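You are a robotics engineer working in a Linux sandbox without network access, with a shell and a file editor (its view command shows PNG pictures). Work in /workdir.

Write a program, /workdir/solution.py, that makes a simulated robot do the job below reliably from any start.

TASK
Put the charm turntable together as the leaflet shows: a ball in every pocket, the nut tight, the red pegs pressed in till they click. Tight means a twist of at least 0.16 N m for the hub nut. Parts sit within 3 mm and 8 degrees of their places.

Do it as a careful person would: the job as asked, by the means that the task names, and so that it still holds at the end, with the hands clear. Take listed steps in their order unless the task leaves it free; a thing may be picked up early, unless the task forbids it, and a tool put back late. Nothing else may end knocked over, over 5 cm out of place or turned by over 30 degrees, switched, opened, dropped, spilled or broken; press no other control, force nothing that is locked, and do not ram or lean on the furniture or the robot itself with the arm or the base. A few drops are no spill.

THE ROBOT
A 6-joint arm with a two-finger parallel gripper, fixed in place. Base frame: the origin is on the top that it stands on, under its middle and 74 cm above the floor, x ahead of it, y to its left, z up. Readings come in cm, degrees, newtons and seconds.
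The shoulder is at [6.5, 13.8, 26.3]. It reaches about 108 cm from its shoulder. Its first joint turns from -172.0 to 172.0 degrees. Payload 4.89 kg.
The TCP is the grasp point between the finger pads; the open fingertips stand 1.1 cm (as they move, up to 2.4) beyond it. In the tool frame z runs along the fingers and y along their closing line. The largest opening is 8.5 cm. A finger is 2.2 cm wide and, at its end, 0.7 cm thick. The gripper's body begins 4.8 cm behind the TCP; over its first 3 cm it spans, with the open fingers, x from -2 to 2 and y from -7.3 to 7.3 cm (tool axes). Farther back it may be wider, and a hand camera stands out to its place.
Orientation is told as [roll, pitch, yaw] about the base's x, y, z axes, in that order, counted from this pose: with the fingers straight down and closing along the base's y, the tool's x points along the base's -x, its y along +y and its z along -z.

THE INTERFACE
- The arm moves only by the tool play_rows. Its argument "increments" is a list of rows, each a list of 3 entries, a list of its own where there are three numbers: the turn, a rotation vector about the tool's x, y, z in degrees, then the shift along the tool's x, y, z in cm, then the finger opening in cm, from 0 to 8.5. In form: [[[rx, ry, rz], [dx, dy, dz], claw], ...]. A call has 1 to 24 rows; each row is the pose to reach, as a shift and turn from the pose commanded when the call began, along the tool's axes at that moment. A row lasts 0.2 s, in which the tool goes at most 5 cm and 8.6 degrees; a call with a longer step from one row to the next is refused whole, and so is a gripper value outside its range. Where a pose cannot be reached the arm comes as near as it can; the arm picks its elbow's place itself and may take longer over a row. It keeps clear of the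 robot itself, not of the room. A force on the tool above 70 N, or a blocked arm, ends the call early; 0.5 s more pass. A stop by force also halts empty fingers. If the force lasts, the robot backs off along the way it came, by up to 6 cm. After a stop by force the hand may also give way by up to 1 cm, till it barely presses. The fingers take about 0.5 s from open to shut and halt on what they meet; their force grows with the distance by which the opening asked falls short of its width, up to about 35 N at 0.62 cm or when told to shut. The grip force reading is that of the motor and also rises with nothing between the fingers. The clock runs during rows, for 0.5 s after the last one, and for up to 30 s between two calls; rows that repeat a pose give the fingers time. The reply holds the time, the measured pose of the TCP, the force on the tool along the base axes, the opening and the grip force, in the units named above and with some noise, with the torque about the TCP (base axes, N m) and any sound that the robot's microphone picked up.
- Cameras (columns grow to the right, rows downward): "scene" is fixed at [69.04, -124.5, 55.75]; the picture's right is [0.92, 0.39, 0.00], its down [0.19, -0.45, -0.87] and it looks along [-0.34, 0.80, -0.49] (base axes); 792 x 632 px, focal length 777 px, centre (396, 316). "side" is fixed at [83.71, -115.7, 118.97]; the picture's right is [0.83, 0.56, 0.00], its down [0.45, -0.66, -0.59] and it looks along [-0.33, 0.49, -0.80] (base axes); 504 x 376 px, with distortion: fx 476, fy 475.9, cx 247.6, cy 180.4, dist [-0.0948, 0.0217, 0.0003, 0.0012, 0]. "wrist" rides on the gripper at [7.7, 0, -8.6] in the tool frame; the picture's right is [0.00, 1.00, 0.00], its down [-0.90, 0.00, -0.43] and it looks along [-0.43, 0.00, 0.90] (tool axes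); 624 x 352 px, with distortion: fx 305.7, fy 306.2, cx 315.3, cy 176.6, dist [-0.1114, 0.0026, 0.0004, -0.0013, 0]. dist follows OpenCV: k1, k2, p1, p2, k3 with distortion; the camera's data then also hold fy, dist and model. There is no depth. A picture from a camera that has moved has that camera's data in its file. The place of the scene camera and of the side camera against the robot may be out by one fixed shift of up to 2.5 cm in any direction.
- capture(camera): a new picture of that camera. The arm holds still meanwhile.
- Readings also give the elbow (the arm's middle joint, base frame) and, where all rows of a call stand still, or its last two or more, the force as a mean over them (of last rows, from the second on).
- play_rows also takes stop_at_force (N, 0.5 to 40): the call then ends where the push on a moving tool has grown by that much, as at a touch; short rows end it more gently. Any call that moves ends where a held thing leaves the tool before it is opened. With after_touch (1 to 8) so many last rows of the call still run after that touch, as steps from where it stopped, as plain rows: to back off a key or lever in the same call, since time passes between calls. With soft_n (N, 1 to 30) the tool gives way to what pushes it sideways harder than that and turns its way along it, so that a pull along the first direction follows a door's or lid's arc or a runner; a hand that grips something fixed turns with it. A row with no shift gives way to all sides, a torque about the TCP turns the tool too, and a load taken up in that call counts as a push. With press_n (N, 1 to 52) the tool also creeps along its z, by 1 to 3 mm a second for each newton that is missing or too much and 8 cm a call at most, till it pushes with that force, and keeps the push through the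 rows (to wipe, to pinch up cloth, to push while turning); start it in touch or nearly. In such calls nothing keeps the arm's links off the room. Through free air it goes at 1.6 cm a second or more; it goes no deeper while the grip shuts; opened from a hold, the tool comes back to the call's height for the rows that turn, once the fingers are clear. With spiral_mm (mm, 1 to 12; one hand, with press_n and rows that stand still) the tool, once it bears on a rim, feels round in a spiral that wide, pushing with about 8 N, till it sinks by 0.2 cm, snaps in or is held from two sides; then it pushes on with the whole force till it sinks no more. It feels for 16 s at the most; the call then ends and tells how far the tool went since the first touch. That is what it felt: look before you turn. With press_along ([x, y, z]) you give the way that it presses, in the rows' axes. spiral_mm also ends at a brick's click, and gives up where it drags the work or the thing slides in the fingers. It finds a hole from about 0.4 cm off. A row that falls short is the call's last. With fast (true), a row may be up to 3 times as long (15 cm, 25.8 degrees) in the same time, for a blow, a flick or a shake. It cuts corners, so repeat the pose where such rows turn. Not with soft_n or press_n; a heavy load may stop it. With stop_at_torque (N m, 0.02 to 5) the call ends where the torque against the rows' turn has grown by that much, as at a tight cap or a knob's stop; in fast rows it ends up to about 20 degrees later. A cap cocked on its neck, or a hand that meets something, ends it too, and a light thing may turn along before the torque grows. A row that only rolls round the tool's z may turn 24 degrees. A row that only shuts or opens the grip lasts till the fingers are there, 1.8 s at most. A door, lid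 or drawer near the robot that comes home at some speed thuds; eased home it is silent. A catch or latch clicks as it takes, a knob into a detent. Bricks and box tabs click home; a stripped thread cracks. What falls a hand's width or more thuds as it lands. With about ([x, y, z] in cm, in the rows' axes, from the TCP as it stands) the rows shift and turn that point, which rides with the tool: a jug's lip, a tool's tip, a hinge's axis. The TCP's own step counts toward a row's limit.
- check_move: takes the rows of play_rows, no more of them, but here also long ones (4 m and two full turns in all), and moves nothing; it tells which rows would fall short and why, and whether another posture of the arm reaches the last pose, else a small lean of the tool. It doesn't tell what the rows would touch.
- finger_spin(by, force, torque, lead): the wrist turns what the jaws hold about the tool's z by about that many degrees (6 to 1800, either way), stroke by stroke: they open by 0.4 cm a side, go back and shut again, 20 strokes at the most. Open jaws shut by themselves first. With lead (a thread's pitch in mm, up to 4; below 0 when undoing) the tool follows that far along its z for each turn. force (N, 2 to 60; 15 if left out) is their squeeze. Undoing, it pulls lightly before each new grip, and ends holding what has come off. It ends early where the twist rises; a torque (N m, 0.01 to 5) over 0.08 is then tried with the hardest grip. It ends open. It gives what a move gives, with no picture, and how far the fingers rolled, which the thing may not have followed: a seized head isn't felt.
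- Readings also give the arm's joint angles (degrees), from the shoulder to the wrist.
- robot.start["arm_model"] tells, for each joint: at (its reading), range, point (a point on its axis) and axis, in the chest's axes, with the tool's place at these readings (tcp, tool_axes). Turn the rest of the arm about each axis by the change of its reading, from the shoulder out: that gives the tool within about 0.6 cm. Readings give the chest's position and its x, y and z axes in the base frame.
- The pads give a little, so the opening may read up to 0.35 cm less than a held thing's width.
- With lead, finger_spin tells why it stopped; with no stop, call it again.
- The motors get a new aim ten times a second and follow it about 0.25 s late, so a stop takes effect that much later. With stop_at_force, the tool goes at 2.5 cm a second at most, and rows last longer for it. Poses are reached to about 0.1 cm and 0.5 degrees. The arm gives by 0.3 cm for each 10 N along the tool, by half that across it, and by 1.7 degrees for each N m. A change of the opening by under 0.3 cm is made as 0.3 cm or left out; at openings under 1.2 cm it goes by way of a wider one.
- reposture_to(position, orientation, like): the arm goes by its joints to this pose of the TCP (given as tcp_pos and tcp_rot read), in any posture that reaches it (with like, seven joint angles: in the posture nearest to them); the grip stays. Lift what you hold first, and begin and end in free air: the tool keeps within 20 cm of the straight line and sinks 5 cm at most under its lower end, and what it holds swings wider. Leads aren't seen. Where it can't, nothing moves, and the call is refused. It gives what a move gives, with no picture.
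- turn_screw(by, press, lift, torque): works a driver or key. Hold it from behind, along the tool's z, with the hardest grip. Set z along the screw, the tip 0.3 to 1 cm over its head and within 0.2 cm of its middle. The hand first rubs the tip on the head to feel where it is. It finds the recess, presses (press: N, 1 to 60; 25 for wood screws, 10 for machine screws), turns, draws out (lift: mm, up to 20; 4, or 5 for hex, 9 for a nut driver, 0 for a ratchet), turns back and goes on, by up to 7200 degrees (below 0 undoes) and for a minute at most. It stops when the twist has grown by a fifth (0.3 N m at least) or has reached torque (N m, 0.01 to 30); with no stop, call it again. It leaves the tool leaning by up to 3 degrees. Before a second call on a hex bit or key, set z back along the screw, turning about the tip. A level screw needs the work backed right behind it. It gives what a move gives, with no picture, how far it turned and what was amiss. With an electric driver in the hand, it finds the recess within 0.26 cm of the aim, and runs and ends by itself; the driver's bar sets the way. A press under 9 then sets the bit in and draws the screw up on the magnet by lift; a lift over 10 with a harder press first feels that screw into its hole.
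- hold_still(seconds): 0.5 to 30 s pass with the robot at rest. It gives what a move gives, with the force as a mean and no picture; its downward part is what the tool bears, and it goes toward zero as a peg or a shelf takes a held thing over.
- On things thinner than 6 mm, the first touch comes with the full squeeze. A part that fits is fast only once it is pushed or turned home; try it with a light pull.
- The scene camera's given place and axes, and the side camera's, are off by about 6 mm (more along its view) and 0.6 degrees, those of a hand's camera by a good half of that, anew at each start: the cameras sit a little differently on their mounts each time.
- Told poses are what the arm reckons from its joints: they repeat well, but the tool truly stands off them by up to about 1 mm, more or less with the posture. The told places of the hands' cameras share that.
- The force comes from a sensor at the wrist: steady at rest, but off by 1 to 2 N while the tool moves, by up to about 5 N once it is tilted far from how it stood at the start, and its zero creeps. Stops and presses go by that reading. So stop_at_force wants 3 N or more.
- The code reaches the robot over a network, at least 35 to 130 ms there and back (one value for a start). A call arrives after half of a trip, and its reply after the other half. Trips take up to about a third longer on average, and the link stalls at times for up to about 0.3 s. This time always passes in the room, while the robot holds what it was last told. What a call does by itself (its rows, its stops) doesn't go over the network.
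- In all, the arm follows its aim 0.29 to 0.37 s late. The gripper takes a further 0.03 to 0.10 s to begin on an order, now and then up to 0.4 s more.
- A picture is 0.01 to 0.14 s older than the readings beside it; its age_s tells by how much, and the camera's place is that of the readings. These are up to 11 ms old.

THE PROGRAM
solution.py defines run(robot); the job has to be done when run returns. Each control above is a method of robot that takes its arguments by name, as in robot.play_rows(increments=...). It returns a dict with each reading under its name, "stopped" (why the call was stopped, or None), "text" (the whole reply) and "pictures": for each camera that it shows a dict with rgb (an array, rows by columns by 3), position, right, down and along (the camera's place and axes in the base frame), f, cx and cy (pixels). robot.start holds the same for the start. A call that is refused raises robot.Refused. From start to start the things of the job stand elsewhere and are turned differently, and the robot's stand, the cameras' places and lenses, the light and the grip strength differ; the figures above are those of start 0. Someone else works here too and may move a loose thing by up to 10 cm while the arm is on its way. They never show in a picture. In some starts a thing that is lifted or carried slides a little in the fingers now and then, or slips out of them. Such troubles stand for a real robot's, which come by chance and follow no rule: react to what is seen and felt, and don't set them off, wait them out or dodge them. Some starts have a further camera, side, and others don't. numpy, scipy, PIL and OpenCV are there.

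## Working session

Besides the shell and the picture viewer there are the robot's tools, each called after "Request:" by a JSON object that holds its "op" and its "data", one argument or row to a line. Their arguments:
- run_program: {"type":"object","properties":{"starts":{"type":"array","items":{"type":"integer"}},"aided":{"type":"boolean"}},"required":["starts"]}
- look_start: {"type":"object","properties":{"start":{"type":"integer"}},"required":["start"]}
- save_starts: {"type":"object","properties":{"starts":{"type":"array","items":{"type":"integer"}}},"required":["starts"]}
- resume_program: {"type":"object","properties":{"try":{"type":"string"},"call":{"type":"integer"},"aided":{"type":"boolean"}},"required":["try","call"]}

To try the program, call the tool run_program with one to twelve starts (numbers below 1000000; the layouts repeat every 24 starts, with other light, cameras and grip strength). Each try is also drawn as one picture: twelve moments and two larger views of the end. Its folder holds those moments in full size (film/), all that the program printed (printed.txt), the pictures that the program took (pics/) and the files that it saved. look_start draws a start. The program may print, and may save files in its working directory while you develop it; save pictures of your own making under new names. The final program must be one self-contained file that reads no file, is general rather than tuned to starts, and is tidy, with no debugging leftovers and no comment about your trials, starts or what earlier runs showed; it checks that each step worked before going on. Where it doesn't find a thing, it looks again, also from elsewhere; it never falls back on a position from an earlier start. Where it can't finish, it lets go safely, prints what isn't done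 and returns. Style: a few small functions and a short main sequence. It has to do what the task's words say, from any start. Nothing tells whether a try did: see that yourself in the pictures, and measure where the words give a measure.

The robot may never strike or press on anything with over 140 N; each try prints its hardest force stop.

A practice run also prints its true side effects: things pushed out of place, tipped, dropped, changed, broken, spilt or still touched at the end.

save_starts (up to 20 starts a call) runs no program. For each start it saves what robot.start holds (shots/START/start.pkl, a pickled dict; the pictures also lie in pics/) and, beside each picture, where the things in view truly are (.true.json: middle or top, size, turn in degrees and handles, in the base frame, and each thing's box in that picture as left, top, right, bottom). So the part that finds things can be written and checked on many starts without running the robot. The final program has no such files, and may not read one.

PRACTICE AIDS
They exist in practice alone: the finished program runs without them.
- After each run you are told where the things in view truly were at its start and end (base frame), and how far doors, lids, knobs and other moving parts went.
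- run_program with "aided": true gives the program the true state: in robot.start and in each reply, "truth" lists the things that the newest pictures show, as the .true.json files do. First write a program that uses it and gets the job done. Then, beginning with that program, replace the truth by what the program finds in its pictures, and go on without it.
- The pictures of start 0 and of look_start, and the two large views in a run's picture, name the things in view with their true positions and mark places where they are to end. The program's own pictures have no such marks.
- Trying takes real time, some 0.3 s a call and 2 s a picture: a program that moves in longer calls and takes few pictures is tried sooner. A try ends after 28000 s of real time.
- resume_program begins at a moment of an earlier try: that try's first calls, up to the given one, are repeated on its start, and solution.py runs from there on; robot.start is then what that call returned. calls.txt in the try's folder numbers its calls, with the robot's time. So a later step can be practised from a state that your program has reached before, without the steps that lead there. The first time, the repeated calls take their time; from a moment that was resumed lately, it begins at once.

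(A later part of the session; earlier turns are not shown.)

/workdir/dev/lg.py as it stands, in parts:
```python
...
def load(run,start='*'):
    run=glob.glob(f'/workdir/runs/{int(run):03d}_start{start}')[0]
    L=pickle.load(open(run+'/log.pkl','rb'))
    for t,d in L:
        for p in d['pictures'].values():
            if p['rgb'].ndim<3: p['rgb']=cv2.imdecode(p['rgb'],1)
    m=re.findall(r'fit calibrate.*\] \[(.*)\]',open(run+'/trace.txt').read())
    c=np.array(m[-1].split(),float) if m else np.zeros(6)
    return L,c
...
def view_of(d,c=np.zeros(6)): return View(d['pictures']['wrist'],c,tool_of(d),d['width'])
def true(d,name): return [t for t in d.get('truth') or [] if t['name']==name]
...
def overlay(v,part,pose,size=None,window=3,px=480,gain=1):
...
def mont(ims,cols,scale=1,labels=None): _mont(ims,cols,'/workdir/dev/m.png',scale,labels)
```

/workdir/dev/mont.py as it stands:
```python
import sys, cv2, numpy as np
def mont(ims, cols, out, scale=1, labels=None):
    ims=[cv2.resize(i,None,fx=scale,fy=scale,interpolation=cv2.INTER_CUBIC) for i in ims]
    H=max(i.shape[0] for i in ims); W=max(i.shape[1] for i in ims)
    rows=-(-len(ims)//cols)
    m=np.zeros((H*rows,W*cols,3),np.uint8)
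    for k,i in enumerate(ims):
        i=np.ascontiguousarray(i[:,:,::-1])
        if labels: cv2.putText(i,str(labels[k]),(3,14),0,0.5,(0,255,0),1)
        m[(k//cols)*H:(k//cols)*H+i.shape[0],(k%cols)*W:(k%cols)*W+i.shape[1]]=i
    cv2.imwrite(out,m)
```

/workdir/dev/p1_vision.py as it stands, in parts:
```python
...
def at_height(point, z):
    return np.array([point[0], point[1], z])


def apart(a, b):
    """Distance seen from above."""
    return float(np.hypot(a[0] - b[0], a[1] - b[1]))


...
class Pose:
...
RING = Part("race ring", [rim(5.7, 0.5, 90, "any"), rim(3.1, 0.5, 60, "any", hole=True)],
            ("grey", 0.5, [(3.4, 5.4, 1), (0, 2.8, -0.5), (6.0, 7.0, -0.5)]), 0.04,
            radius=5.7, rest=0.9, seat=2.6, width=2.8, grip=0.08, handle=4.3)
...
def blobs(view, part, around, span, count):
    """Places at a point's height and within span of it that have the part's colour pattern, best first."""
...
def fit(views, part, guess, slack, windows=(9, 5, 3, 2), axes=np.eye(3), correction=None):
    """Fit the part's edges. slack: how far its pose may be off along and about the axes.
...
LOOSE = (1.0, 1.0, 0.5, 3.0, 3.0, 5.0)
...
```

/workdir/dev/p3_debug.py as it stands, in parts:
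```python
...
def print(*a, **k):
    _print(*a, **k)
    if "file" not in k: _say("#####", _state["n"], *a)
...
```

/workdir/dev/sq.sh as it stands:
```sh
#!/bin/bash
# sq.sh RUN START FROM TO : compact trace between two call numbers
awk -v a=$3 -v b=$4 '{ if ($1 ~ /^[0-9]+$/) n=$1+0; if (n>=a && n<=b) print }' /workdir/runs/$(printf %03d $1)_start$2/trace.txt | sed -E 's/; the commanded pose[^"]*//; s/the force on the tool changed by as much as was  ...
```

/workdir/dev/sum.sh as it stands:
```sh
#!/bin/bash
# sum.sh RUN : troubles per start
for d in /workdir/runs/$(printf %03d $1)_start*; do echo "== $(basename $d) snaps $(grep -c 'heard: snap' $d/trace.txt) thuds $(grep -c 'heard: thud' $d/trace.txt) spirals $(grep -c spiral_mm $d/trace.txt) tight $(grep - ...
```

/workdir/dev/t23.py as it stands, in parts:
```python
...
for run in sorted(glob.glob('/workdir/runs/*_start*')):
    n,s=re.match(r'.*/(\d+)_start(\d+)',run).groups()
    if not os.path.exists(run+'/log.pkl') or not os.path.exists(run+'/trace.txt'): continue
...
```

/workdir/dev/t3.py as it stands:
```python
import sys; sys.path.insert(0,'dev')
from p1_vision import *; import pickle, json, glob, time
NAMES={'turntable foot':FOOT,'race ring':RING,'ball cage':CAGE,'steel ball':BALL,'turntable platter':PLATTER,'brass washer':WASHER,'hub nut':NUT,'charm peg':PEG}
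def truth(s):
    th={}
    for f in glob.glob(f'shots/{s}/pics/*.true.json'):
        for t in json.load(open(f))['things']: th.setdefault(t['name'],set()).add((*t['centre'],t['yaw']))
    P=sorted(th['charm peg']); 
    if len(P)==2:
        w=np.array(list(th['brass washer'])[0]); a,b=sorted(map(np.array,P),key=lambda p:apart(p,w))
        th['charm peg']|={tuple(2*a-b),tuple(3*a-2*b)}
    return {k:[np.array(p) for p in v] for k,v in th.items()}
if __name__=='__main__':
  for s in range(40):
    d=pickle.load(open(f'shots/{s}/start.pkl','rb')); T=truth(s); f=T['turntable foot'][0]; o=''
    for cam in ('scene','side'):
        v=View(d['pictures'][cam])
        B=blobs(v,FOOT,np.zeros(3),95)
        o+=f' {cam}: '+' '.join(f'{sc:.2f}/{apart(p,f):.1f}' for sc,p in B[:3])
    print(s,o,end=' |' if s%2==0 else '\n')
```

Request:
{"op": "run_program", "data": {
  "starts": [48,50,52,55,56,59,60,61,63,65],
  "aided": true
}}

```text
start 48: the program ran to its end; ended at 933 s after 456 calls; force stops 0; side effects: none; picture: runs/041_start48/film.png
truly, at the start (base frame, cm): turntable foot middle [26.9, -49.5, 4.6], turned 98.0 degrees; race ring middle [21.4, -68.1, 1.2], turned 104.0 degrees; ball cage middle [39.9, -67.8, 0.8], turned 88.0 degrees; steel ball middle [45.6, -39.7, 1.9], turned 94.0 degrees; steel ball middle [45.3, -35.5, 1.9], turned 94.0 degrees; steel ball middle [45.0, -31.3, 1.9], turned 94.0 degrees; steel ball middle [44.6, -27.1, 1.9], turned 94.0 degrees; steel ball middle [41.4, -40.0, 1.9], turned 94.0 degrees; steel ball middle [41.1, -35.8, 1.9], turned 94.0 degrees; steel ball middle [40.8, -31.6, 1.9], turned 94.0 degrees; steel ball middle [40.5, -27.4, 1.9], turned 94.0 degrees; turntable platter middle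 [21.9, -28.2, 1.3], turned 104.0 degrees; brass washer middle [22.0, -80.1, 2.3], turned 90.0 degrees; hub nut middle [40.4, -57.0, 0.9], turned 62.0 degrees; charm peg middle [43.5, -80.2, 2.9], turned 90.0 degrees; charm peg middle [38.5, -80.2, 2.9], turned 90.0 degrees
truly, at the end (base frame, cm): turntable foot middle [26.9, -49.5, 4.6], turned 98.0 degrees; race ring middle [27.0, -49.5, 2.9], turned 113.0 degrees; ball cage middle [27.0, -49.5, 3.9], turned 77.0 degrees; steel ball middle [27.9, -45.2, 3.9], turned 68.0 degrees; steel ball middle [22.7, -48.5, 3.9], turned 110.0 degrees; steel ball middle [29.4, -53.1, 3.9], turned 69.0 degrees; steel ball middle [31.3, -50.3, 3.9], turned 110.0 degrees; steel ball middle [24.7, -45.7, 3.9], turned 74.0 degrees; steel ball middle [30.7, -47.1, 3.9], turned 34.0 degrees; steel ball middle [23.3, -51.8, 3.9], turned 30.0 degrees; steel ball middle [26.1, -53.7, 3.9], turned 68.0 degrees; turntable platter middle [27.0, -49.5, 6.0], turned 110.0 degrees; brass washer middle [27.0, -49.4, 7.5], turned 98.0 degrees; hub nut middle [26.9, -49.5, 8.7], turned -94.0 degrees; charm peg middle [24.6, -54.5, 7.0], turned 73.0 degrees; charm peg middle [29.4, -44.4, 7.0], turned 77.0 degrees

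start 50: the program ran to its end; ended at 939 s after 474 calls; force stops 0; side effects: none; picture: runs/041_start50/film.png
truly, at the start (base frame, cm): turntable foot middle [22.5, -45.4, 4.6], turned 85.0 degrees; race ring middle [13.5, -63.5, 1.2], turned 118.0 degrees; ball cage middle [33.2, -67.9, 0.8], turned 68.0 degrees; steel ball middle [41.7, -32.0, 1.9], turned 71.0 degrees; steel ball middle [43.0, -28.0, 1.9], turned 71.0 degrees; steel ball middle [44.4, -24.0, 1.9], turned 71.0 degrees; steel ball middle [45.7, -20.0, 1.9], turned 71.0 degrees; steel ball middle [37.7, -30.6, 1.9], turned 71.0 degrees; steel ball middle [39.1, -26.7, 1.9], turned 71.0 degrees; steel ball middle [40.4, -22.7, 1.9], turned 71.0 degrees; steel ball middle [41.7, -18.7, 1.9], turned 71.0 degrees; turntable platter middle [14.2, -27.0, 1.3], turned 92.0 degrees; brass washer middle [24.3, -80.6, 2.3], turned 83.0 degrees; hub nut middle [44.0, -49.2, 0.9], turned 89.0 degrees; charm peg middle [45.6, -83.4, 2.9], turned 83.0 degrees; charm peg middle [40.7, -82.7, 2.9], turned 83.0 degrees
truly, at the end (base frame, cm): turntable foot middle [22.5, -45.4, 4.6], turned 85.0 degrees; race ring middle [22.5, -45.5, 2.9], turned 130.0 degrees; ball cage middle [22.6, -45.4, 3.9], turned 62.0 degrees; steel ball middle [26.8, -44.1, 3.9], turned 1.0 degrees; steel ball middle [18.7, -43.4, 3.9], turned 83.0 degrees; steel ball middle [18.4, -46.7, 3.9], turned -18.0 degrees; steel ball middle [26.5, -47.5, 3.9], turned 67.0 degrees; steel ball middle [24.7, -41.5, 3.9], turned 41.0 degrees; steel ball middle [21.2, -41.2, 3.9], turned 43.0 degrees; steel ball middle [20.6, -49.3, 3.9], turned 32.0 degrees; steel ball middle [23.9, -49.5, 3.9], turned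 37.0 degrees; turntable platter middle [22.5, -45.4, 6.0], turned 109.0 degrees; brass washer middle [22.5, -45.4, 7.5], turned 73.0 degrees; hub nut middle [22.5, -45.4, 8.7], turned 142.0 degrees; charm peg middle [27.6, -47.9, 7.0], turned 106.0 degrees; charm peg middle [25.0, -40.3, 7.0], turned 68.0 degrees

start 52: the program ran to its end; ended at 935 s after 455 calls; force stops 0; side effects: none; picture: runs/041_start52/film.png
truly, at the start (base frame, cm): turntable foot middle [27.5, -48.0, 4.6], turned 88.0 degrees; race ring middle [17.4, -65.1, 1.2], turned 80.0 degrees; ball cage middle [38.7, -64.7, 0.8], turned 91.0 degrees; steel ball middle [46.0, -31.0, 1.9], turned 107.0 degrees; steel ball middle [44.8, -27.0, 1.9], turned 107.0 degrees; steel ball middle [43.6, -22.9, 1.9], turned 107.0 degrees; steel ball middle [42.4, -18.9, 1.9], turned 107.0 degrees; steel ball middle [42.0, -32.2, 1.9], turned 107.0 degrees; steel ball middle [40.8, -28.2, 1.9], turned 107.0 degrees; steel ball middle [39.6, -24.1, 1.9], turned 107.0 degrees; steel ball middle [38.4, -20.1, 1.9], turned 107.0 degrees; turntable platter middle [21.8, -27.4, 1.3], turned 64.0 degrees; brass washer middle [15.0, -82.5, 2.3], turned 102.0 degrees; hub nut middle [42.0, -43.3, 0.9], turned 54.0 degrees; charm peg middle [36.0, -78.1, 2.9], turned 102.0 degrees; charm peg middle [31.1, -79.1, 2.9], turned 102.0 degrees
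truly, at the end (base frame, cm): turntable foot middle [27.5, -48.0, 4.6], turned 88.0 degrees; race ring middle [27.4, -48.0, 2.9], turned 92.0 degrees; ball cage middle [27.5, -47.9, 3.9], turned -127.0 degrees; steel ball middle [31.8, -47.3, 3.9], turned 142.0 degrees; steel ball middle [28.1, -52.3, 3.9], turned 78.0 degrees; steel ball middle [24.9, -51.4, 3.9], turned 42.0 degrees; steel ball middle [30.9, -50.6, 3.9], turned 101.0 degrees; steel ball middle [30.1, -44.4, 3.9], turned 62.0 degrees; steel ball middle [24.0, -45.4, 3.9], turned 101.0 degrees; steel ball middle [26.9, -43.6, 3.9], turned 84.0 degrees; steel ball middle [23.2, -48.5, 3.9], turned 13.0 degrees; turntable platter middle [27.5, -47.9, 6.0], turned 68.0 degrees; brass washer middle [27.5, -47.9, 7.5], turned 121.0 degrees; hub nut middle [27.5, -48.0, 8.7], turned -146.0 degrees; charm peg middle [32.6, -45.7, 7.0], turned 49.0 degrees; charm peg middle [25.2, -42.8, 7.0], turned 101.0 degrees

start 55: the program ran to its end; ended at 1132 s after 544 calls; force stops 0; side effects: none; picture: runs/041_start55/film.png
truly, at the start (base frame, cm): turntable foot middle [28.2, -49.1, 4.6], turned 85.0 degrees; race ring middle [22.6, -66.2, 1.2], turned 93.0 degrees; ball cage middle [36.6, -68.3, 0.8], turned 94.0 degrees; steel ball middle [45.1, -32.7, 1.9], turned 115.0 degrees; steel ball middle [43.3, -28.9, 1.9], turned 115.0 degrees; steel ball middle [41.6, -25.1, 1.9], turned 115.0 degrees; steel ball middle [39.8, -21.2, 1.9], turned 115.0 degrees; steel ball middle [41.2, -34.5, 1.9], turned 115.0 degrees; steel ball middle [39.5, -30.6, 1.9], turned 115.0 degrees; steel ball middle [37.7, -26.8, 1.9], turned 115.0 degrees; steel ball middle [36.0, -23.0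, 1.9], turned 115.0 degrees; turntable platter middle [20.9, -29.2, 1.3], turned 78.0 degrees; brass washer middle [11.7, -84.9, 2.3], turned 104.0 degrees; hub nut middle [40.1, -56.4, 0.9], turned 76.0 degrees; charm peg middle [32.6, -79.9, 2.9], turned 104.0 degrees; charm peg middle [27.7, -81.1, 2.9], turned 104.0 degrees
truly, at the end (base frame, cm): turntable foot middle [28.2, -49.1, 4.6], turned 85.0 degrees; race ring middle [28.2, -49.2, 2.9], turned 101.0 degrees; ball cage middle [28.2, -49.1, 3.9], turned 85.0 degrees; steel ball middle [24.9, -51.9, 3.9], turned 52.0 degrees; steel ball middle [23.9, -48.7, 3.9], turned 130.0 degrees; steel ball middle [28.6, -44.7, 3.9], turned 75.0 degrees; steel ball middle [27.8, -53.4, 3.9], turned 89.0 degrees; steel ball middle [32.6, -49.5, 3.9], turned 143.0 degrees; steel ball middle [25.4, -45.7, 3.9], turned 89.0 degrees; steel ball middle [31.6, -46.2, 3.9], turned 58.0 degrees; turntable platter middle [28.2, -49.1, 6.0], turned 77.0 degrees; brass washer middle [28.2, -49.1, 7.5], turned 122.0 degrees; hub nut middle [28.2, -49.1, 8.7], turned -73.0 degrees; charm peg middle [23.4, -52.0, 7.0], turned 61.0 degrees; charm peg middle [25.3, -44.3, 7.0], turned 104.0 degrees; charm peg middle [31.1, -53.9, 7.0], turned -49.0 degrees
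peg: the peg is not in the fingers

start 56: the program ran to its end; ended at 901 s after 472 calls; force stops 0; side effects: none; picture: runs/041_start56/film.png
truly, at the start (base frame, cm): turntable foot middle [23.6, -49.2, 4.6], turned 111.0 degrees; race ring middle [14.6, -67.6, 1.2], turned 86.0 degrees; ball cage middle [34.9, -67.4, 0.8], turned 101.0 degrees; steel ball middle [41.2, -42.8, 1.9], turned 88.0 degrees; steel ball middle [41.3, -38.6, 1.9], turned 88.0 degrees; steel ball middle [41.4, -34.4, 1.9], turned 88.0 degrees; steel ball middle [41.6, -30.2, 1.9], turned 88.0 degrees; steel ball middle [37.0, -42.7, 1.9], turned 88.0 degrees; steel ball middle [37.1, -38.5, 1.9], turned 88.0 degrees; steel ball middle [37.2, -34.3, 1.9], turned 88.0 degrees; steel ball middle [37.4, -30.1, 1.9], turned 88.0 degrees; turntable platter middle [21.7, -23.1, 1.3], turned 120.0 degrees; brass washer middle [17.7, -79.5, 2.3], turned 93.0 degrees; hub nut middle [42.3, -54.3, 0.9], turned 66.0 degrees; charm peg middle [39.2, -78.3, 2.9], turned 93.0 degrees; charm peg middle [34.2, -78.5, 2.9], turned 93.0 degrees
truly, at the end (base frame, cm): turntable foot middle [23.6, -49.1, 4.6], turned 110.0 degrees; race ring middle [23.6, -49.1, 2.9], turned 95.0 degrees; ball cage middle [23.6, -49.1, 3.9], turned 94.0 degrees; steel ball middle [20.2, -46.2, 3.9], turned 90.0 degrees; steel ball middle [26.4, -45.8, 3.9], turned 37.0 degrees; steel ball middle [20.7, -52.4, 3.9], turned 64.0 degrees; steel ball middle [26.9, -51.9, 3.9], turned 97.0 degrees; steel ball middle [27.9, -48.7, 3.9], turned -126.0 degrees; steel ball middle [23.2, -44.7, 3.9], turned 74.0 degrees; steel ball middle [19.2, -49.4, 3.9], turned -6.0 degrees; steel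 ball middle [23.9, -53.4, 3.9], turned 71.0 degrees; turntable platter middle [23.5, -49.1, 6.0], turned 123.0 degrees; brass washer middle [23.5, -49.1, 7.5], turned 105.0 degrees; hub nut middle [23.6, -49.1, 8.7], turned 127.0 degrees; charm peg middle [24.7, -43.7, 7.1], turned 92.0 degrees; charm peg middle [29.0, -50.3, 7.0], turned 135.0 degrees

start 59: the program ran to its end; ended at 960 s after 568 calls; force stops 1, the hardest at 107 N; side effects: none; picture: runs/041_start59/film.png
truly, at the start (base frame, cm): turntable foot middle [28.3, 40.9, 4.6], turned -136.0 degrees; race ring middle [48.9, 45.2, 1.2], turned -142.0 degrees; ball cage middle [32.5, 58.9, 0.8], turned -136.0 degrees; steel ball middle [7.8, 40.9, 1.9], turned -112.0 degrees; steel ball middle [6.3, 37.0, 1.9], turned -112.0 degrees; steel ball middle [4.7, 33.1, 1.9], turned -112.0 degrees; steel ball middle [3.2, 29.2, 1.9], turned -112.0 degrees; steel ball middle [11.7, 39.3, 1.9], turned -112.0 degrees; steel ball middle [10.2, 35.4, 1.9], turned -112.0 degrees; steel ball middle [8.6, 31.5, 1.9], turned -112.0 degrees; steel ball middle [7.1, 27.6, 1.9], turned -112.0 degrees; turntable platter middle [17.5, 16.2, 1.3], turned -126.0 degrees; brass washer middle [51.3, 58.6, 2.3], turned -162.0 degrees; hub nut middle [23.4, 52.0, 0.9], turned -113.0 degrees; charm peg middle [44.8, 79.1, 2.9], turned -162.0 degrees; charm peg middle [46.3, 74.3, 2.9], turned -162.0 degrees
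truly, at the end (base frame, cm): turntable foot middle [28.3, 40.9, 4.6], turned -136.0 degrees; race ring middle [28.4, 40.9, 2.9], turned -133.0 degrees; ball cage middle [28.3, 41.0, 3.9], turned -146.0 degrees; steel ball middle [24.1, 41.8, 3.9], turned -164.0 degrees; steel ball middle [30.9, 37.3, 3.9], turned -81.0 degrees; steel ball middle [25.9, 44.6, 3.9], turned -82.0 degrees; steel ball middle [24.7, 38.5, 3.9], turned -135.0 degrees; steel ball middle [29.1, 45.2, 3.9], turned -120.0 degrees; steel ball middle [32.6, 40.1, 3.9], turned -158.0 degrees; steel ball middle [31.9, 43.4, 3.9], turned -128.0 degrees; steel ball middle [27.5, 36.6, 3.9], turned -117.0 degrees; turntable platter middle [17.5, 16.2, 1.3], turned -126.0 degrees; brass washer middle [51.3, 58.6, 2.3], turned -162.0 degrees; hub nut middle [23.4, 52.0, 0.9], turned -113.0 degrees; charm peg middle [44.8, 79.1, 2.9], turned -162.0 degrees; charm peg middle [46.3, 74.3, 2.9], turned -162.0 degrees
platter: the arm did not get through
platter: the arm did not get through
platter: row 1 steps farther than a row can; nothing moved
platter: row 1 steps farther than a row can; nothing moved
platter: row 1 steps farther than a row can; nothing moved
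platter: row 1 steps farther than a row can; nothing moved
platter: row 1 steps farther than a row can; nothing moved
platter: row 1 steps farther than a row can; nothing moved
platter: row 1 steps farther than a row can; nothing moved
platter: row 1 steps farther than a row can; nothing moved
Not done: platter, washer, hub nut, peg

start 60: the program ran to its end; ended at 894 s after 457 calls; force stops 0; side effects: none; picture: runs/041_start60/film.png
truly, at the start (base frame, cm): turntable foot middle [25.2, -49.3, 4.6], turned 92.0 degrees; race ring middle [16.6, -66.7, 1.2], turned 77.0 degrees; ball cage middle [41.3, -63.8, 0.8], turned 80.0 degrees; steel ball middle [45.2, -32.3, 1.9], turned 111.0 degrees; steel ball middle [43.6, -28.4, 1.9], turned 111.0 degrees; steel ball middle [42.1, -24.5, 1.9], turned 111.0 degrees; steel ball middle [40.6, -20.6, 1.9], turned 111.0 degrees; steel ball middle [41.2, -33.8, 1.9], turned 111.0 degrees; steel ball middle [39.7, -29.9, 1.9], turned 111.0 degrees; steel ball middle [38.2, -26.0, 1.9], turned 111.0 degrees; steel ball middle [36.7, -22.1, 1.9], turned 111.0 degrees; turntable platter middle [21.2, -27.1, 1.3], turned 95.0 degrees; brass washer middle [23.7, -81.5, 2.3], turned 97.0 degrees; hub nut middle [42.7, -45.6, 0.9], turned 90.0 degrees; charm peg middle [45.0, -78.7, 2.9], turned 97.0 degrees; charm peg middle [40.1, -79.3, 2.9], turned 97.0 degrees
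truly, at the end (base frame, cm): turntable foot middle [25.2, -49.3, 4.6], turned 92.0 degrees; race ring middle [25.2, -49.3, 2.9], turned 90.0 degrees; ball cage middle [25.2, -49.3, 3.9], turned 72.0 degrees; steel ball middle [23.9, -53.5, 3.9], turned 76.0 degrees; steel ball middle [21.4, -51.3, 3.9], turned 30.0 degrees; steel ball middle [27.3, -53.2, 3.9], turned 88.0 degrees; steel ball middle [29.5, -50.6, 3.9], turned 145.0 degrees; steel ball middle [26.6, -45.1, 3.9], turned 83.0 degrees; steel ball middle [29.2, -47.3, 3.9], turned 43.0 degrees; steel ball middle [23.3, -45.4, 3.9], turned 82.0 degrees; steel ball middle [21.1, -48.0, 3.9], turned 123.0 degrees; turntable platter middle [25.2, -49.2, 6.0], turned 92.0 degrees; brass washer middle [25.2, -49.2, 7.5], turned 96.0 degrees; hub nut middle [25.2, -49.3, 8.7], turned 145.0 degrees; charm peg middle [21.1, -45.4, 7.0], turned 102.0 degrees; charm peg middle [29.0, -45.1, 7.0], turned 67.0 degrees

start 61: the program ran to its end; ended at 1060 s after 548 calls; force stops 0; side effects: none; picture: runs/041_start61/film.png
truly, at the start (base frame, cm): turntable foot middle [22.1, -47.2, 4.6], turned 61.0 degrees; race ring middle [17.6, -66.7, 1.2], turned 72.0 degrees; ball cage middle [38.4, -65.0, 0.8], turned 92.0 degrees; steel ball middle [37.5, -29.2, 1.9], turned 90.0 degrees; steel ball middle [37.6, -25.0, 1.9], turned 90.0 degrees; steel ball middle [37.6, -20.8, 1.9], turned 90.0 degrees; steel ball middle [37.6, -16.6, 1.9], turned 90.0 degrees; steel ball middle [33.3, -29.2, 1.9], turned 90.0 degrees; steel ball middle [33.4, -25.0, 1.9], turned 90.0 degrees; steel ball middle [33.4, -20.8, 1.9], turned 90.0 degrees; steel ball middle [33.4, -16.6, 1.9], turned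 90.0 degrees; turntable platter middle [18.1, -26.3, 1.3], turned 91.0 degrees; brass washer middle [19.6, -81.4, 2.3], turned 98.0 degrees; hub nut middle [39.4, -51.5, 0.9], turned 94.0 degrees; charm peg middle [40.9, -78.4, 2.9], turned 98.0 degrees; charm peg middle [35.9, -79.1, 2.9], turned 98.0 degrees
truly, at the end (base frame, cm): turntable foot middle [22.1, -47.2, 4.6], turned 61.0 degrees; race ring middle [22.2, -47.2, 2.9], turned 94.0 degrees; ball cage middle [22.2, -47.2, 3.9], turned 79.0 degrees; steel ball middle [19.7, -43.6, 3.9], turned 72.0 degrees; steel ball middle [18.5, -49.7, 3.9], turned 27.0 degrees; steel ball middle [26.5, -48.0, 3.9], turned 106.0 degrees; steel ball middle [21.4, -51.6, 3.9], turned 52.0 degrees; steel ball middle [23.0, -42.9, 3.9], turned 72.0 degrees; steel ball middle [25.8, -44.8, 3.9], turned 31.0 degrees; steel ball middle [17.8, -46.4, 3.9], turned 114.0 degrees; steel ball middle [24.7, -50.9, 3.9], turned 64.0 degrees; turntable platter middle [22.1, -47.2, 6.0], turned 100.0 degrees; brass washer middle [22.1, -47.2, 7.5], turned 109.0 degrees; hub nut middle [22.1, -47.2, 8.7], turned 148.0 degrees; charm peg middle [25.3, -42.6, 7.0], turned 75.0 degrees; charm peg middle [18.9, -51.8, 7.0], turned 75.0 degrees
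race ring: the race ring is not in the fingers
race ring: the fingers did not close on the race ring
race ring: the arm did not get through

start 63: the program ran to its end; ended at 428 s after 243 calls; force stops 1, the hardest at 70 N; side effects: none; picture: runs/041_start63/film.png
truly, at the start (base frame, cm): turntable foot middle [26.4, -45.6, 4.6], turned 82.0 degrees; race ring middle [15.6, -65.5, 1.2], turned 89.0 degrees; ball cage middle [31.6, -64.9, 0.8], turned 89.0 degrees; steel ball middle [40.3, -28.5, 1.9], turned 96.0 degrees; steel ball middle [39.8, -24.3, 1.9], turned 96.0 degrees; steel ball middle [39.4, -20.1, 1.9], turned 96.0 degrees; steel ball middle [38.9, -16.0, 1.9], turned 96.0 degrees; steel ball middle [36.1, -29.0, 1.9], turned 96.0 degrees; steel ball middle [35.6, -24.8, 1.9], turned 96.0 degrees; steel ball middle [35.2, -20.6, 1.9], turned 96.0 degrees; steel ball middle [34.7, -16.4, 1.9], turned 96.0 degrees; turntable platter middle [21.1, -25.6, 1.3], turned 108.0 degrees; brass washer middle [22.6, -80.0, 2.3], turned 72.0 degrees; hub nut middle [42.3, -39.5, 0.9], turned 100.0 degrees; charm peg middle [43.0, -86.8, 2.9], turned 72.0 degrees; charm peg middle [38.2, -85.2, 2.9], turned 72.0 degrees
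truly, at the end (base frame, cm): turntable foot middle [26.4, -45.6, 4.6], turned 82.0 degrees; race ring middle [26.4, -45.6, 2.9], turned 99.0 degrees; ball cage middle [31.6, -64.9, 0.8], turned 89.0 degrees; steel ball middle [40.3, -28.5, 1.9], turned 96.0 degrees; steel ball middle [39.8, -24.3, 1.9], turned 96.0 degrees; steel ball middle [39.4, -20.1, 1.9], turned 96.0 degrees; steel ball middle [38.9, -16.0, 1.9], turned 96.0 degrees; steel ball middle [36.1, -29.0, 1.9], turned 96.0 degrees; steel ball middle [35.6, -24.8, 1.9], turned 96.0 degrees; steel ball middle [35.2, -20.6, 1.9], turned 96.0 degrees; steel ball middle [34.7, -16.4, 1.9], turned 96.0 degrees; turntable platter middle [21.1, -25.6, 1.3], turned 108.0 degrees; brass washer middle [22.6, -80.0, 2.3], turned 72.0 degrees; hub nut middle [42.3, -39.5, 0.9], turned 100.0 degrees; charm peg middle [43.0, -86.8, 2.9], turned 72.0 degrees; charm peg middle [38.2, -85.2, 2.9], turned 72.0 degrees
race ring: the arm did not get through
race ring: the fingers did not get down to the race ring
race ring: the fingers did not get down to the race ring
race ring: the fingers did not get down to the race ring
race ring: the fingers did not get down to the race ring
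race ring: the fingers did not get down to the race ring
race ring: the fingers did not get down to the race ring
race ring: the fingers did not get down to the race ring
race ring: the fingers did not get down to the race ring
race ring: the fingers did not get down to the race ring
Not done: race ring, ball cage, ball, platter, washer, hub nut, peg

start 65: the program ran to its end; ended at 917 s after 464 calls; force stops 0; side effects: none; picture: runs/041_start65/film.png
truly, at the start (base frame, cm): turntable foot middle [30.0, -50.7, 4.6], turned 89.0 degrees; race ring middle [13.0, -63.6, 1.2], turned 105.0 degrees; ball cage middle [30.3, -67.0, 0.8], turned 102.0 degrees; steel ball middle [45.5, -31.0, 1.9], turned 97.0 degrees; steel ball middle [45.0, -26.9, 1.9], turned 97.0 degrees; steel ball middle [44.5, -22.7, 1.9], turned 97.0 degrees; steel ball middle [44.0, -18.5, 1.9], turned 97.0 degrees; steel ball middle [41.3, -31.5, 1.9], turned 97.0 degrees; steel ball middle [40.8, -27.4, 1.9], turned 97.0 degrees; steel ball middle [40.3, -23.2, 1.9], turned 97.0 degrees; steel ball middle [39.8, -19.0, 1.9], turned 97.0 degrees; turntable platter middle [24.2, -24.4, 1.3], turned 61.0 degrees; brass washer middle [22.6, -78.9, 2.3], turned 62.0 degrees; hub nut middle [44.9, -47.8, 0.9], turned 56.0 degrees; charm peg middle [41.6, -88.8, 2.9], turned 62.0 degrees; charm peg middle [37.2, -86.5, 2.9], turned 62.0 degrees
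truly, at the end (base frame, cm): turntable foot middle [30.0, -50.7, 4.6], turned 89.0 degrees; race ring middle [29.9, -50.7, 2.9], turned 124.0 degrees; ball cage middle [30.0, -50.7, 3.9], turned 105.0 degrees; steel ball middle [32.2, -46.9, 3.9], turned 54.0 degrees; steel ball middle [26.2, -48.6, 3.9], turned 93.0 degrees; steel ball middle [27.8, -54.6, 3.9], turned 47.0 degrees; steel ball middle [33.7, -52.9, 3.9], turned 87.0 degrees; steel ball middle [34.2, -49.5, 3.9], turned 155.0 degrees; steel ball middle [28.8, -46.5, 3.9], turned 54.0 degrees; steel ball middle [25.7, -51.8, 3.9], turned 8.0 degrees; steel ball middle [31.1, -54.9, 3.9], turned 67.0 degrees; turntable platter middle [30.0, -50.6, 6.0], turned 63.0 degrees; brass washer middle [30.0, -50.6, 7.5], turned 79.0 degrees; hub nut middle [30.0, -50.7, 8.7], turned -141.0 degrees; charm peg middle [31.7, -56.0, 7.0], turned 61.0 degrees; charm peg middle [28.2, -45.3, 7.0], turned 62.0 degrees
```

```bash
cd /workdir; dev/sum.sh 41 | grep "=="; n=$(grep -m1 "#####" runs/041_start59/trace.txt | awk '{print $2}'); echo $n; W=330 dev/sq.sh 41 59 $((n-8)) $((n+1)) | sed 's/fos>take>locate>//'; echo; grep -n "passed its limit" runs/041_start59/trace.txt | cut -c1-400;  grep "#####" runs/041_start59/trace.txt | head -4
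```

```text
== 041_start48 snaps 4 thuds 0 spirals 1 tight 1 pegtries 4 surveys 1
== 041_start50 snaps 4 thuds 0 spirals 0 tight 1 pegtries 4 surveys 1
== 041_start52 snaps 4 thuds 0 spirals 0 tight 1 pegtries 4 surveys 1
== 041_start55 snaps 4 thuds 0 spirals 2 tight 1 pegtries 4 surveys 1
== 041_start56 snaps 4 thuds 0 spirals 0 tight 1 pegtries 4 surveys 1
== 041_start59 snaps 0 thuds 0 spirals 0 tight 0 pegtries 0 surveys 9
== 041_start60 snaps 4 thuds 0 spirals 0 tight 1 pegtries 4 surveys 1
== 041_start61 snaps 4 thuds 0 spirals 1 tight 1 pegtries 4 surveys 1
== 041_start63 snaps 0 thuds 0 spirals 0 tight 0 pegtries 0 surveys 1
== 041_start65 snaps 4 thuds 0 spirals 0 tight 1 pegtries 4 surveys 1
284
276 cl>look>tm 4  [18.51, 16.49, 14.99] [0.2, 27.9, 12.8] F [0.0, 0.1, 1.2] w 5.13 0.1 
277 cl>look>tm 9 {'saf': 8} [18.43, 16.51, 7.78] [0.1, 27.9, 12.8] F [-0.5, -1.1, 1.2] w 5.13 0.1 
     measure platter [17.52 16.3   0.  ] tilt 0.0 [[17.5, 16.2, 1.3], [0.0, 2.6], 0)]
282 draw_out>reach>travel>rise>move 3  [18.45, 16.51, 15.03] [0.1, 27.9, 12.8] F [-1.1, -1.7, 0.9] w 5.13 0.0 
283 draw_out>reach>tm 14  [22.02, 12.31, 15.95] [0.4, 51.5, -40.5] F [0.9, -2.2, 3.8] w 5.13 0.1 ['the wrist leant on something, up to 74 N', 'hardest press of base, trunk or arm so far: 74 N', 'stops so far: 1', 'row 14: the arm was blocked (hand on something outside)
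284 draw_out>reach>tm 11 {'saf': 8} [22.04, 12.21, 14.7] [0.2, 51.9, -41.2] F [-0.1, -1.3, 3.8] w 5.13 0.1 ['the wrist leant on something, up to 42 N', 'hardest press of base, trunk or arm so far: 74 N', 'stops so far: 2', 'row 3: the arm was blocked (hand on something outside)
##### 284 platter: the arm did not get through
285 recover>measure_axis>find_turntable>rise>move 5  [22.04, 12.21, 19.82] [0.2, 51.8, -41.2] F [0.1, -2.3, 2.5] w 5.13 0.1 ["out of reach, approached as far as the arm can: row 2 (row 2: the arm would meet the robot's body; short by 2.5 cm and 0.0 degrees)", 'the wrist leant on something, up to 8 N', 'hardest press of base, tru

367:295 fit_on_spindle>take>locate>find>follow_hints>close_look>look>travel>move 23  t 516.7 [45.57, 3.15, 18.28] [2.7, 2.9, -58.4] F [-2.1, -1.0, 0.8] T [0.23, 0.08, 0.04] w 6.65 0.1 ['hardest press of base, trunk or arm so far: 74 N', 'stops so far: 3, the hardest at 107 N', 'stopped in row 18: the force on the tool passed its limit at 107 N (the readings are from after the stop); the commanded 
##### 284 platter: the arm did not get through
##### 295 platter: the arm did not get through
##### 328 platter: row 1 steps farther than a row can; nothing moved
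##### 361 platter: row 1 steps farther than a row can; nothing moved
```

```bash
cd /workdir && n=$(grep -m1 "#####" runs/041_start63/trace.txt | awk '{print $2}'); echo $n; W=230 dev/sq.sh 41 63 $((n-14)) $((n+24)) | grep -v "rise\|look>tm" | sed 's/fit_ring>//'
```

```text
83
69 lower>move 12 {'saf': 4.0} [32.03, -44.83, 5.48] [0.3, 0.1, -79.7] F [-0.1, -0.3, -2.0] w 2.72 26.7 ["row 10: force"]
70 let_go>move 2  [32.05, -44.84, 5.6] [0.4, 0.0, -79.7] F [-0.5, -0.3, -2.6] w 2.72 27.2 
71 let_go>grip 3  [32.05, -44.84, 5.6] [0.4, 0.0, -79.7] F [-0.7, -0.2, 0.2] w 3.28 0.0 
     inspect race ring [ 27.8  -45.54   3.  ] tilt 5.4 [[27.8, -45.5, 3.2], [2.5, 3.9], 4)]
75 push_ring>tm 4  [34.78, -44.66, 14.96] [0.2, 0.1, -74.2] F [-0.7, -0.1, -0.1] w 0.0 25.9 
76 push_ring>tm 9 {'saf': 8} [34.69, -44.73, 7.22] [-0.1, 0.0, -73.8] F [-0.6, -0.3, 0.6] w 0.0 25.8 
77 push_ring>move 8 {'saf': 4} [34.78, -44.71, 5.15] [-0.1, 0.0, -73.8] F [-0.3, 0.1, 0.0] w 0.0 25.8 
78 push_ring>move 16 {'saf': 6} [32.71, -45.07, 5.19] [0.0, 0.0, -73.8] F [1.1, 0.2, -0.2] w 0.0 26.1 
79 push_ring>move 2  [33.1, -44.97, 5.19] [-0.1, 0.0, -73.8] F [-0.5, -0.5, 0.1] w 0.0 26.3 
     inspect race ring None
##### 83 race ring: the arm did not get through
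     fit measure_axis foot [ 26.44 -45.69  -0.08] tilt 0.0 share 0.96 moved [-0.01  0.   -0.08] [[26.4, -45.6, 4.6], [0.0, 9.2], 0)] 
     inspect race ring None
     measure race ring [ 26.42 -45.67   2.6 ] tilt 0.8 [[26.4, -45.6, 2.9], [2.6, 3.1], 0)]
104 take>grasp>reach>tm 8  [23.74, -49.02, 14.94] [0.0, -0.5, -36.6] F [-0.3, 0.2, 0.3] w 4.09 0.0 
105 take>grasp>reach>move 21 {'saf': 5} [23.76, -49.17, 7.28] [0.2, -0.9, -36.6] F [-1.2, -0.2, 0.8] w 4.09 0.0 ["row 18: force"]
106 take>grasp>reach>move 9  [23.84, -48.95, 15.01] [0.0, -0.7, -36.2] F [-0.2, 0.2, -0.1] w 4.09 0.1 
##### 106 race ring: the fingers did not get down to the race ring
```

```bash
cd /workdir && grep -E "^8[0-4] " runs/041_start63/trace.txt | sed -E 's/fit_ring>//; s/ T \[[^]]*\]//' | cut -c1-420; echo; grep -E "^(29[2-5]|32[67]) " runs/041_start59/trace.txt | sed -E 's/fit_on_spindle>take>locate>//; s/ T \[[^]]*\]//' | cut -c1-200; echo;  n=$(grep "#####" runs/041_start61/trace.txt | tail -1| awk '{print $2}'); W=300 dev/sq.sh 41 61 $((n-4)) $n; grep "^$n " runs/041_start61/trace.txt | cut -c150-600
cat > dev/t22.py <<'E'
exec(open('/workdir/dev/lg.py').read())
L,c=load(41,63)
ims=[]
idx=[i for i,(t,d) in enumerate(L) if 'inspect' in t][1:4]
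for i in idx:
    t,d=L[i]; v=view_of(d,c); print(i,t); ax=np.array([26.4,-45.65,2.6])
    print(blobs(v,RING,ax,3,6), [round(fit([v],RING,Pose(ax),LOOSE,w)[1],2) for w in ((9,5,3,2),(3,2))])
    ims.append(overlay(v,RING,Pose(ax),size=120,px=480))
mont(ims,3)
E
python3 dev/t22.py
```

```text
80 inspect>look>travel>rise>move 4  t 134.1 [33.12, -44.94, 15.0] [-0.1, 0.0, -73.8] F [-0.2, -0.1, -0.3] w 0.0 26.1 
81 inspect>look>travel>move 3  t 135.4 [26.74, -47.67, 15.02] [0.2, 0.0, -81.5] F [-0.1, 0.1, 0.1] w 0.0 26.0 
82 PIC 27 inspect>look
83 take>locate>find>follow_hints>close_look>look>travel>move 13  t 137.9 [-0.61, -46.67, 15.04] [-0.1, -0.1, -126.3] F [0.0, 0.1, 0.5] w 4.09 0.1 ["out of reach, approached as far as the arm can: row 8 (row 8: the arm would meet the robot's body; short by 0.6 cm and 1.0 degrees)"]
84 recover>measure_axis>find_turntable>rise>move 5  t 139.6 [-0.59, -46.67, 30.0] [0.0, -0.1, -126.2] F [-0.6, -0.3, -0.4] w 4.09 0.0 

292 PIC 71 recover>measure_axis>look
293 fit_on_spindle>inspect>look>travel>move 14  t 512.5 [29.75, 42.45, 19.96] [-0.3, 0.1, 45.0] F [0.7, -1.4, -0.9] w 5.13 0.0 ['hardest press of base, trunk or arm so far: 74 N', 'stops so far: 2']
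294 PIC 72 fit_on_spindle>inspect>look
295 find>follow_hints>close_look>look>travel>move 23  t 516.7 [45.57, 3.15, 18.28] [2.7, 2.9, -58.4] F [-2.1, -1.0, 0.8] w 6.65 0.1 ['hardest press of base, trunk or arm so far: 74 N', 'stops so far: 
326 PIC 86 find>survey>look

98 recover>measure_axis>look>tm 5  [22.19, -47.28, 14.98] [0.3, 0.0, 3.5] F [0.0, -0.2, 0.1] w 3.12 0.0 
     fit measure_axis foot [ 22.15 -47.26  -0.06] tilt 0.0 share 0.98 moved [-0.03  0.02 -0.06] [[22.1, -47.2, 4.6], [0.0, 9.2], 0)] 
100 fit_ring>inspect>look>tm 14  [22.23, -49.27, 15.03] [0.0, 0.1, -86.6] F [-0.2, -0.1, 0.0] w 3.12 0.1 
     inspect race ring None
102 fit_ring>take>locate>cl>look>tm 12  [-0.66, -59.2, 15.05] [0.3, -0.2, -117.4] F [0.7, 0.1, 1.1] w 4.12 0.0 ["out of reach, approached as far as the arm can: row 8 (row 8: the arm would meet the robot's body; short by 1.9 cm and 2.0 degrees)"]
##### 102 race ring: the arm did not get through
02, 0.03, 0.01] w 4.12 0.0 ["out of reach, approached as far as the arm can: row 8 (row 8: the arm would meet the robot's body; short by 1.9 cm and 2.0 degrees)"]
26 74 fit_ring>inspect>look
[(np.float64(0.048075467348098755), array([ 27.77998695, -45.851586  ,   2.6       ]))] [np.float64(0.23), np.float64(0.17)]
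27 82 fit_ring>inspect>look
[] [np.float64(0.78), np.float64(0.77)]
31 93 fit_ring>inspect>look
[] [np.float64(0.81), np.float64(0.81)]
```

View /workdir/dev/m.png

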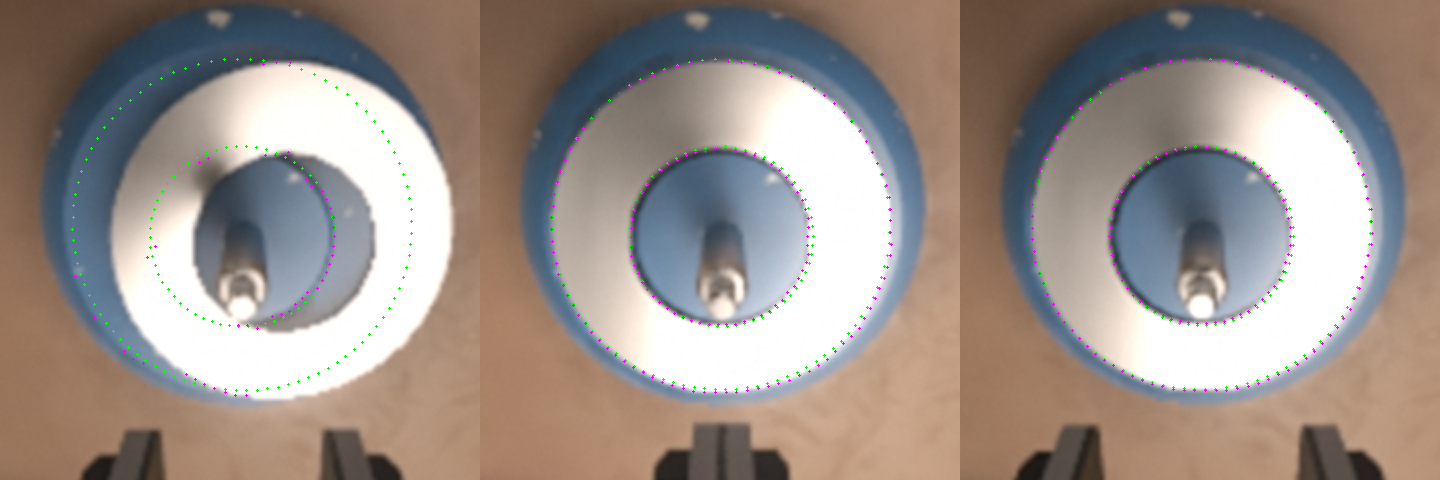

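View /workdir/runs/041_start59/film.png

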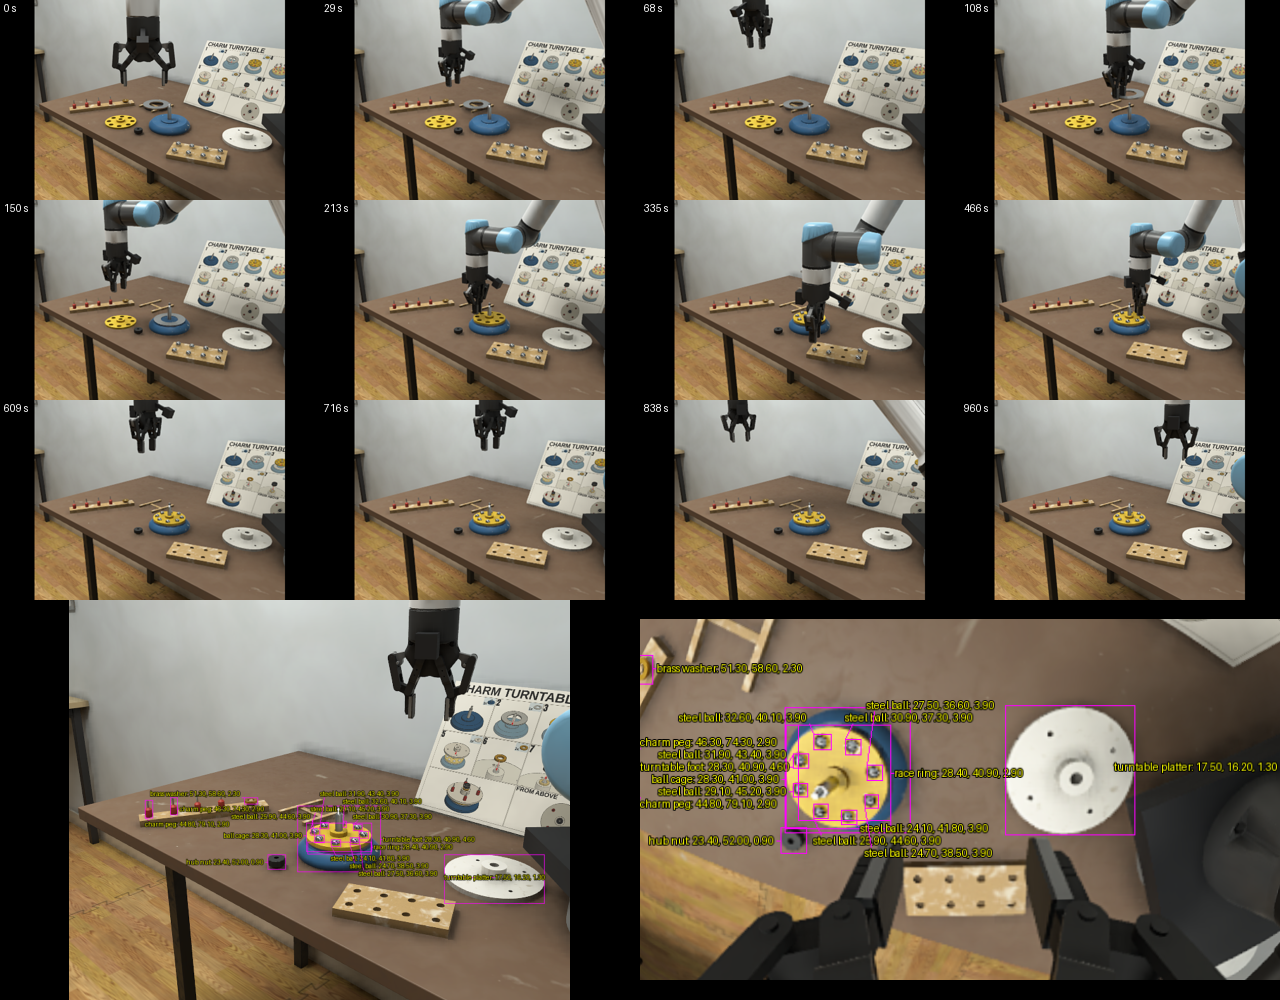

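```bash
cd /workdir && grep -B2 "passed its limit" runs/041_start63/trace.txt | sed -E 's/fit_ring>//; s/ T \[[^]]*\]//' | cut -c1-260
cat > dev/t27.py <<'E'
exec(open('/workdir/dev/lg.py').read())
import os
ALT=replace(RING, blob=("blue", 0.5, [(3.4, 5.4, -1), (0, 2.8, 0.5), (6.0, 7.0, 0.5)]), contrast=-1)
LOW=replace(RING, contrast=-1)
rows=[]; surveys=[]
for run in sorted(glob.glob('/workdir/runs/0[234]*_start*')):
    n,s=re.match(r'.*/(\d+)_start(\d+)',run).groups()
    if not os.path.exists(run+'/log.pkl') or 'fit calibrate' not in open(run+'/trace.txt').read(): continue
    L,c=load(n,s); k=0
    for i,(t,d) in enumerate(L):
        if 'fit_ring' in t and 'inspect' in t and true(d,'turntable foot') and k<5:
            k+=1
            ax=at_height(true(d,'turntable foot')[0]['centre'],2.6); v=view_of(d,c)
            r=true(d,'race ring'); off=apart(r[0]['centre'],ax) if r else 99
            sc=[(blobs(v,P,ax,3,1) or [(-1,ax+9)])[0] for P in (LOW,ALT)]
            err=[apart(p,r[0]['centre']) if r else 0 for _,p in sc]
            rows.append((int(n),int(s),off,sc[0][0],sc[1][0],*err))
    S=[(t,d) for t,d in L if 'survey' in t][:8]
    for t,d in S:
        d['pictures']['wrist']['rgb']=cv2.imencode('.png',d['pictures']['wrist']['rgb'])[1]
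    surveys.append((int(n),int(s),c,S))
pickle.dump(surveys,open('/workdir/dev/surveys.pkl','wb'))
R=np.array(rows)
for name,m in (('seated',R[:,2]<0.3),('off',(R[:,2]>0.3)&(R[:,2]<2.5)),('bare',R[:,2]>12)):
    print(name,m.sum(),'grey',np.percentile(R[m,3],[0,5,50,100]).round(3),'blue',np.percentile(R[m,4],[0,5,50,100]).round(3),'err',R[m,5:].max(0).round(2))
E
python3 dev/t27.py
```

```text
     measure race ring [ 26.43 -45.69   2.6 ] tilt 0.2 [('TRUE', [26.4, -45.6, 2.9], [2.6, 3.1], 0)]
155 take>grasp>reach>travel>move 14  t 263.9 [25.69, -41.41, 14.99] [0.0, -0.5, 8.5] F [-0.3, -0.3, -0.2] w 4.09 0.0 
156 take>grasp>reach>move 21 {'stop_at_force': 5} t 267.9 [25.74, -41.4, 7.38] [-0.1, -0.2, 8.8] F [-0.6, 0.0, 0.4] w 4.09 0.1 ['stops so far: 1, the hardest at 70 N', 'stopped in row 18: the force on the tool passed its limit at 70 N (the readings are from af
seated 41 grey [0.039 0.04  0.093 0.117] blue [0.083 0.085 0.14  0.192] err [0.54 0.32]
off 45 grey [0.049 0.058 0.076 0.101] blue [0.059 0.085 0.103 0.152] err [0.35 0.48]
bare 52 grey [0.008 0.009 0.013 0.026] blue [-0.001  0.001  0.005  0.016] err [26.85   nan]<string>:307: RuntimeWarning: invalid value encountered in divide
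```

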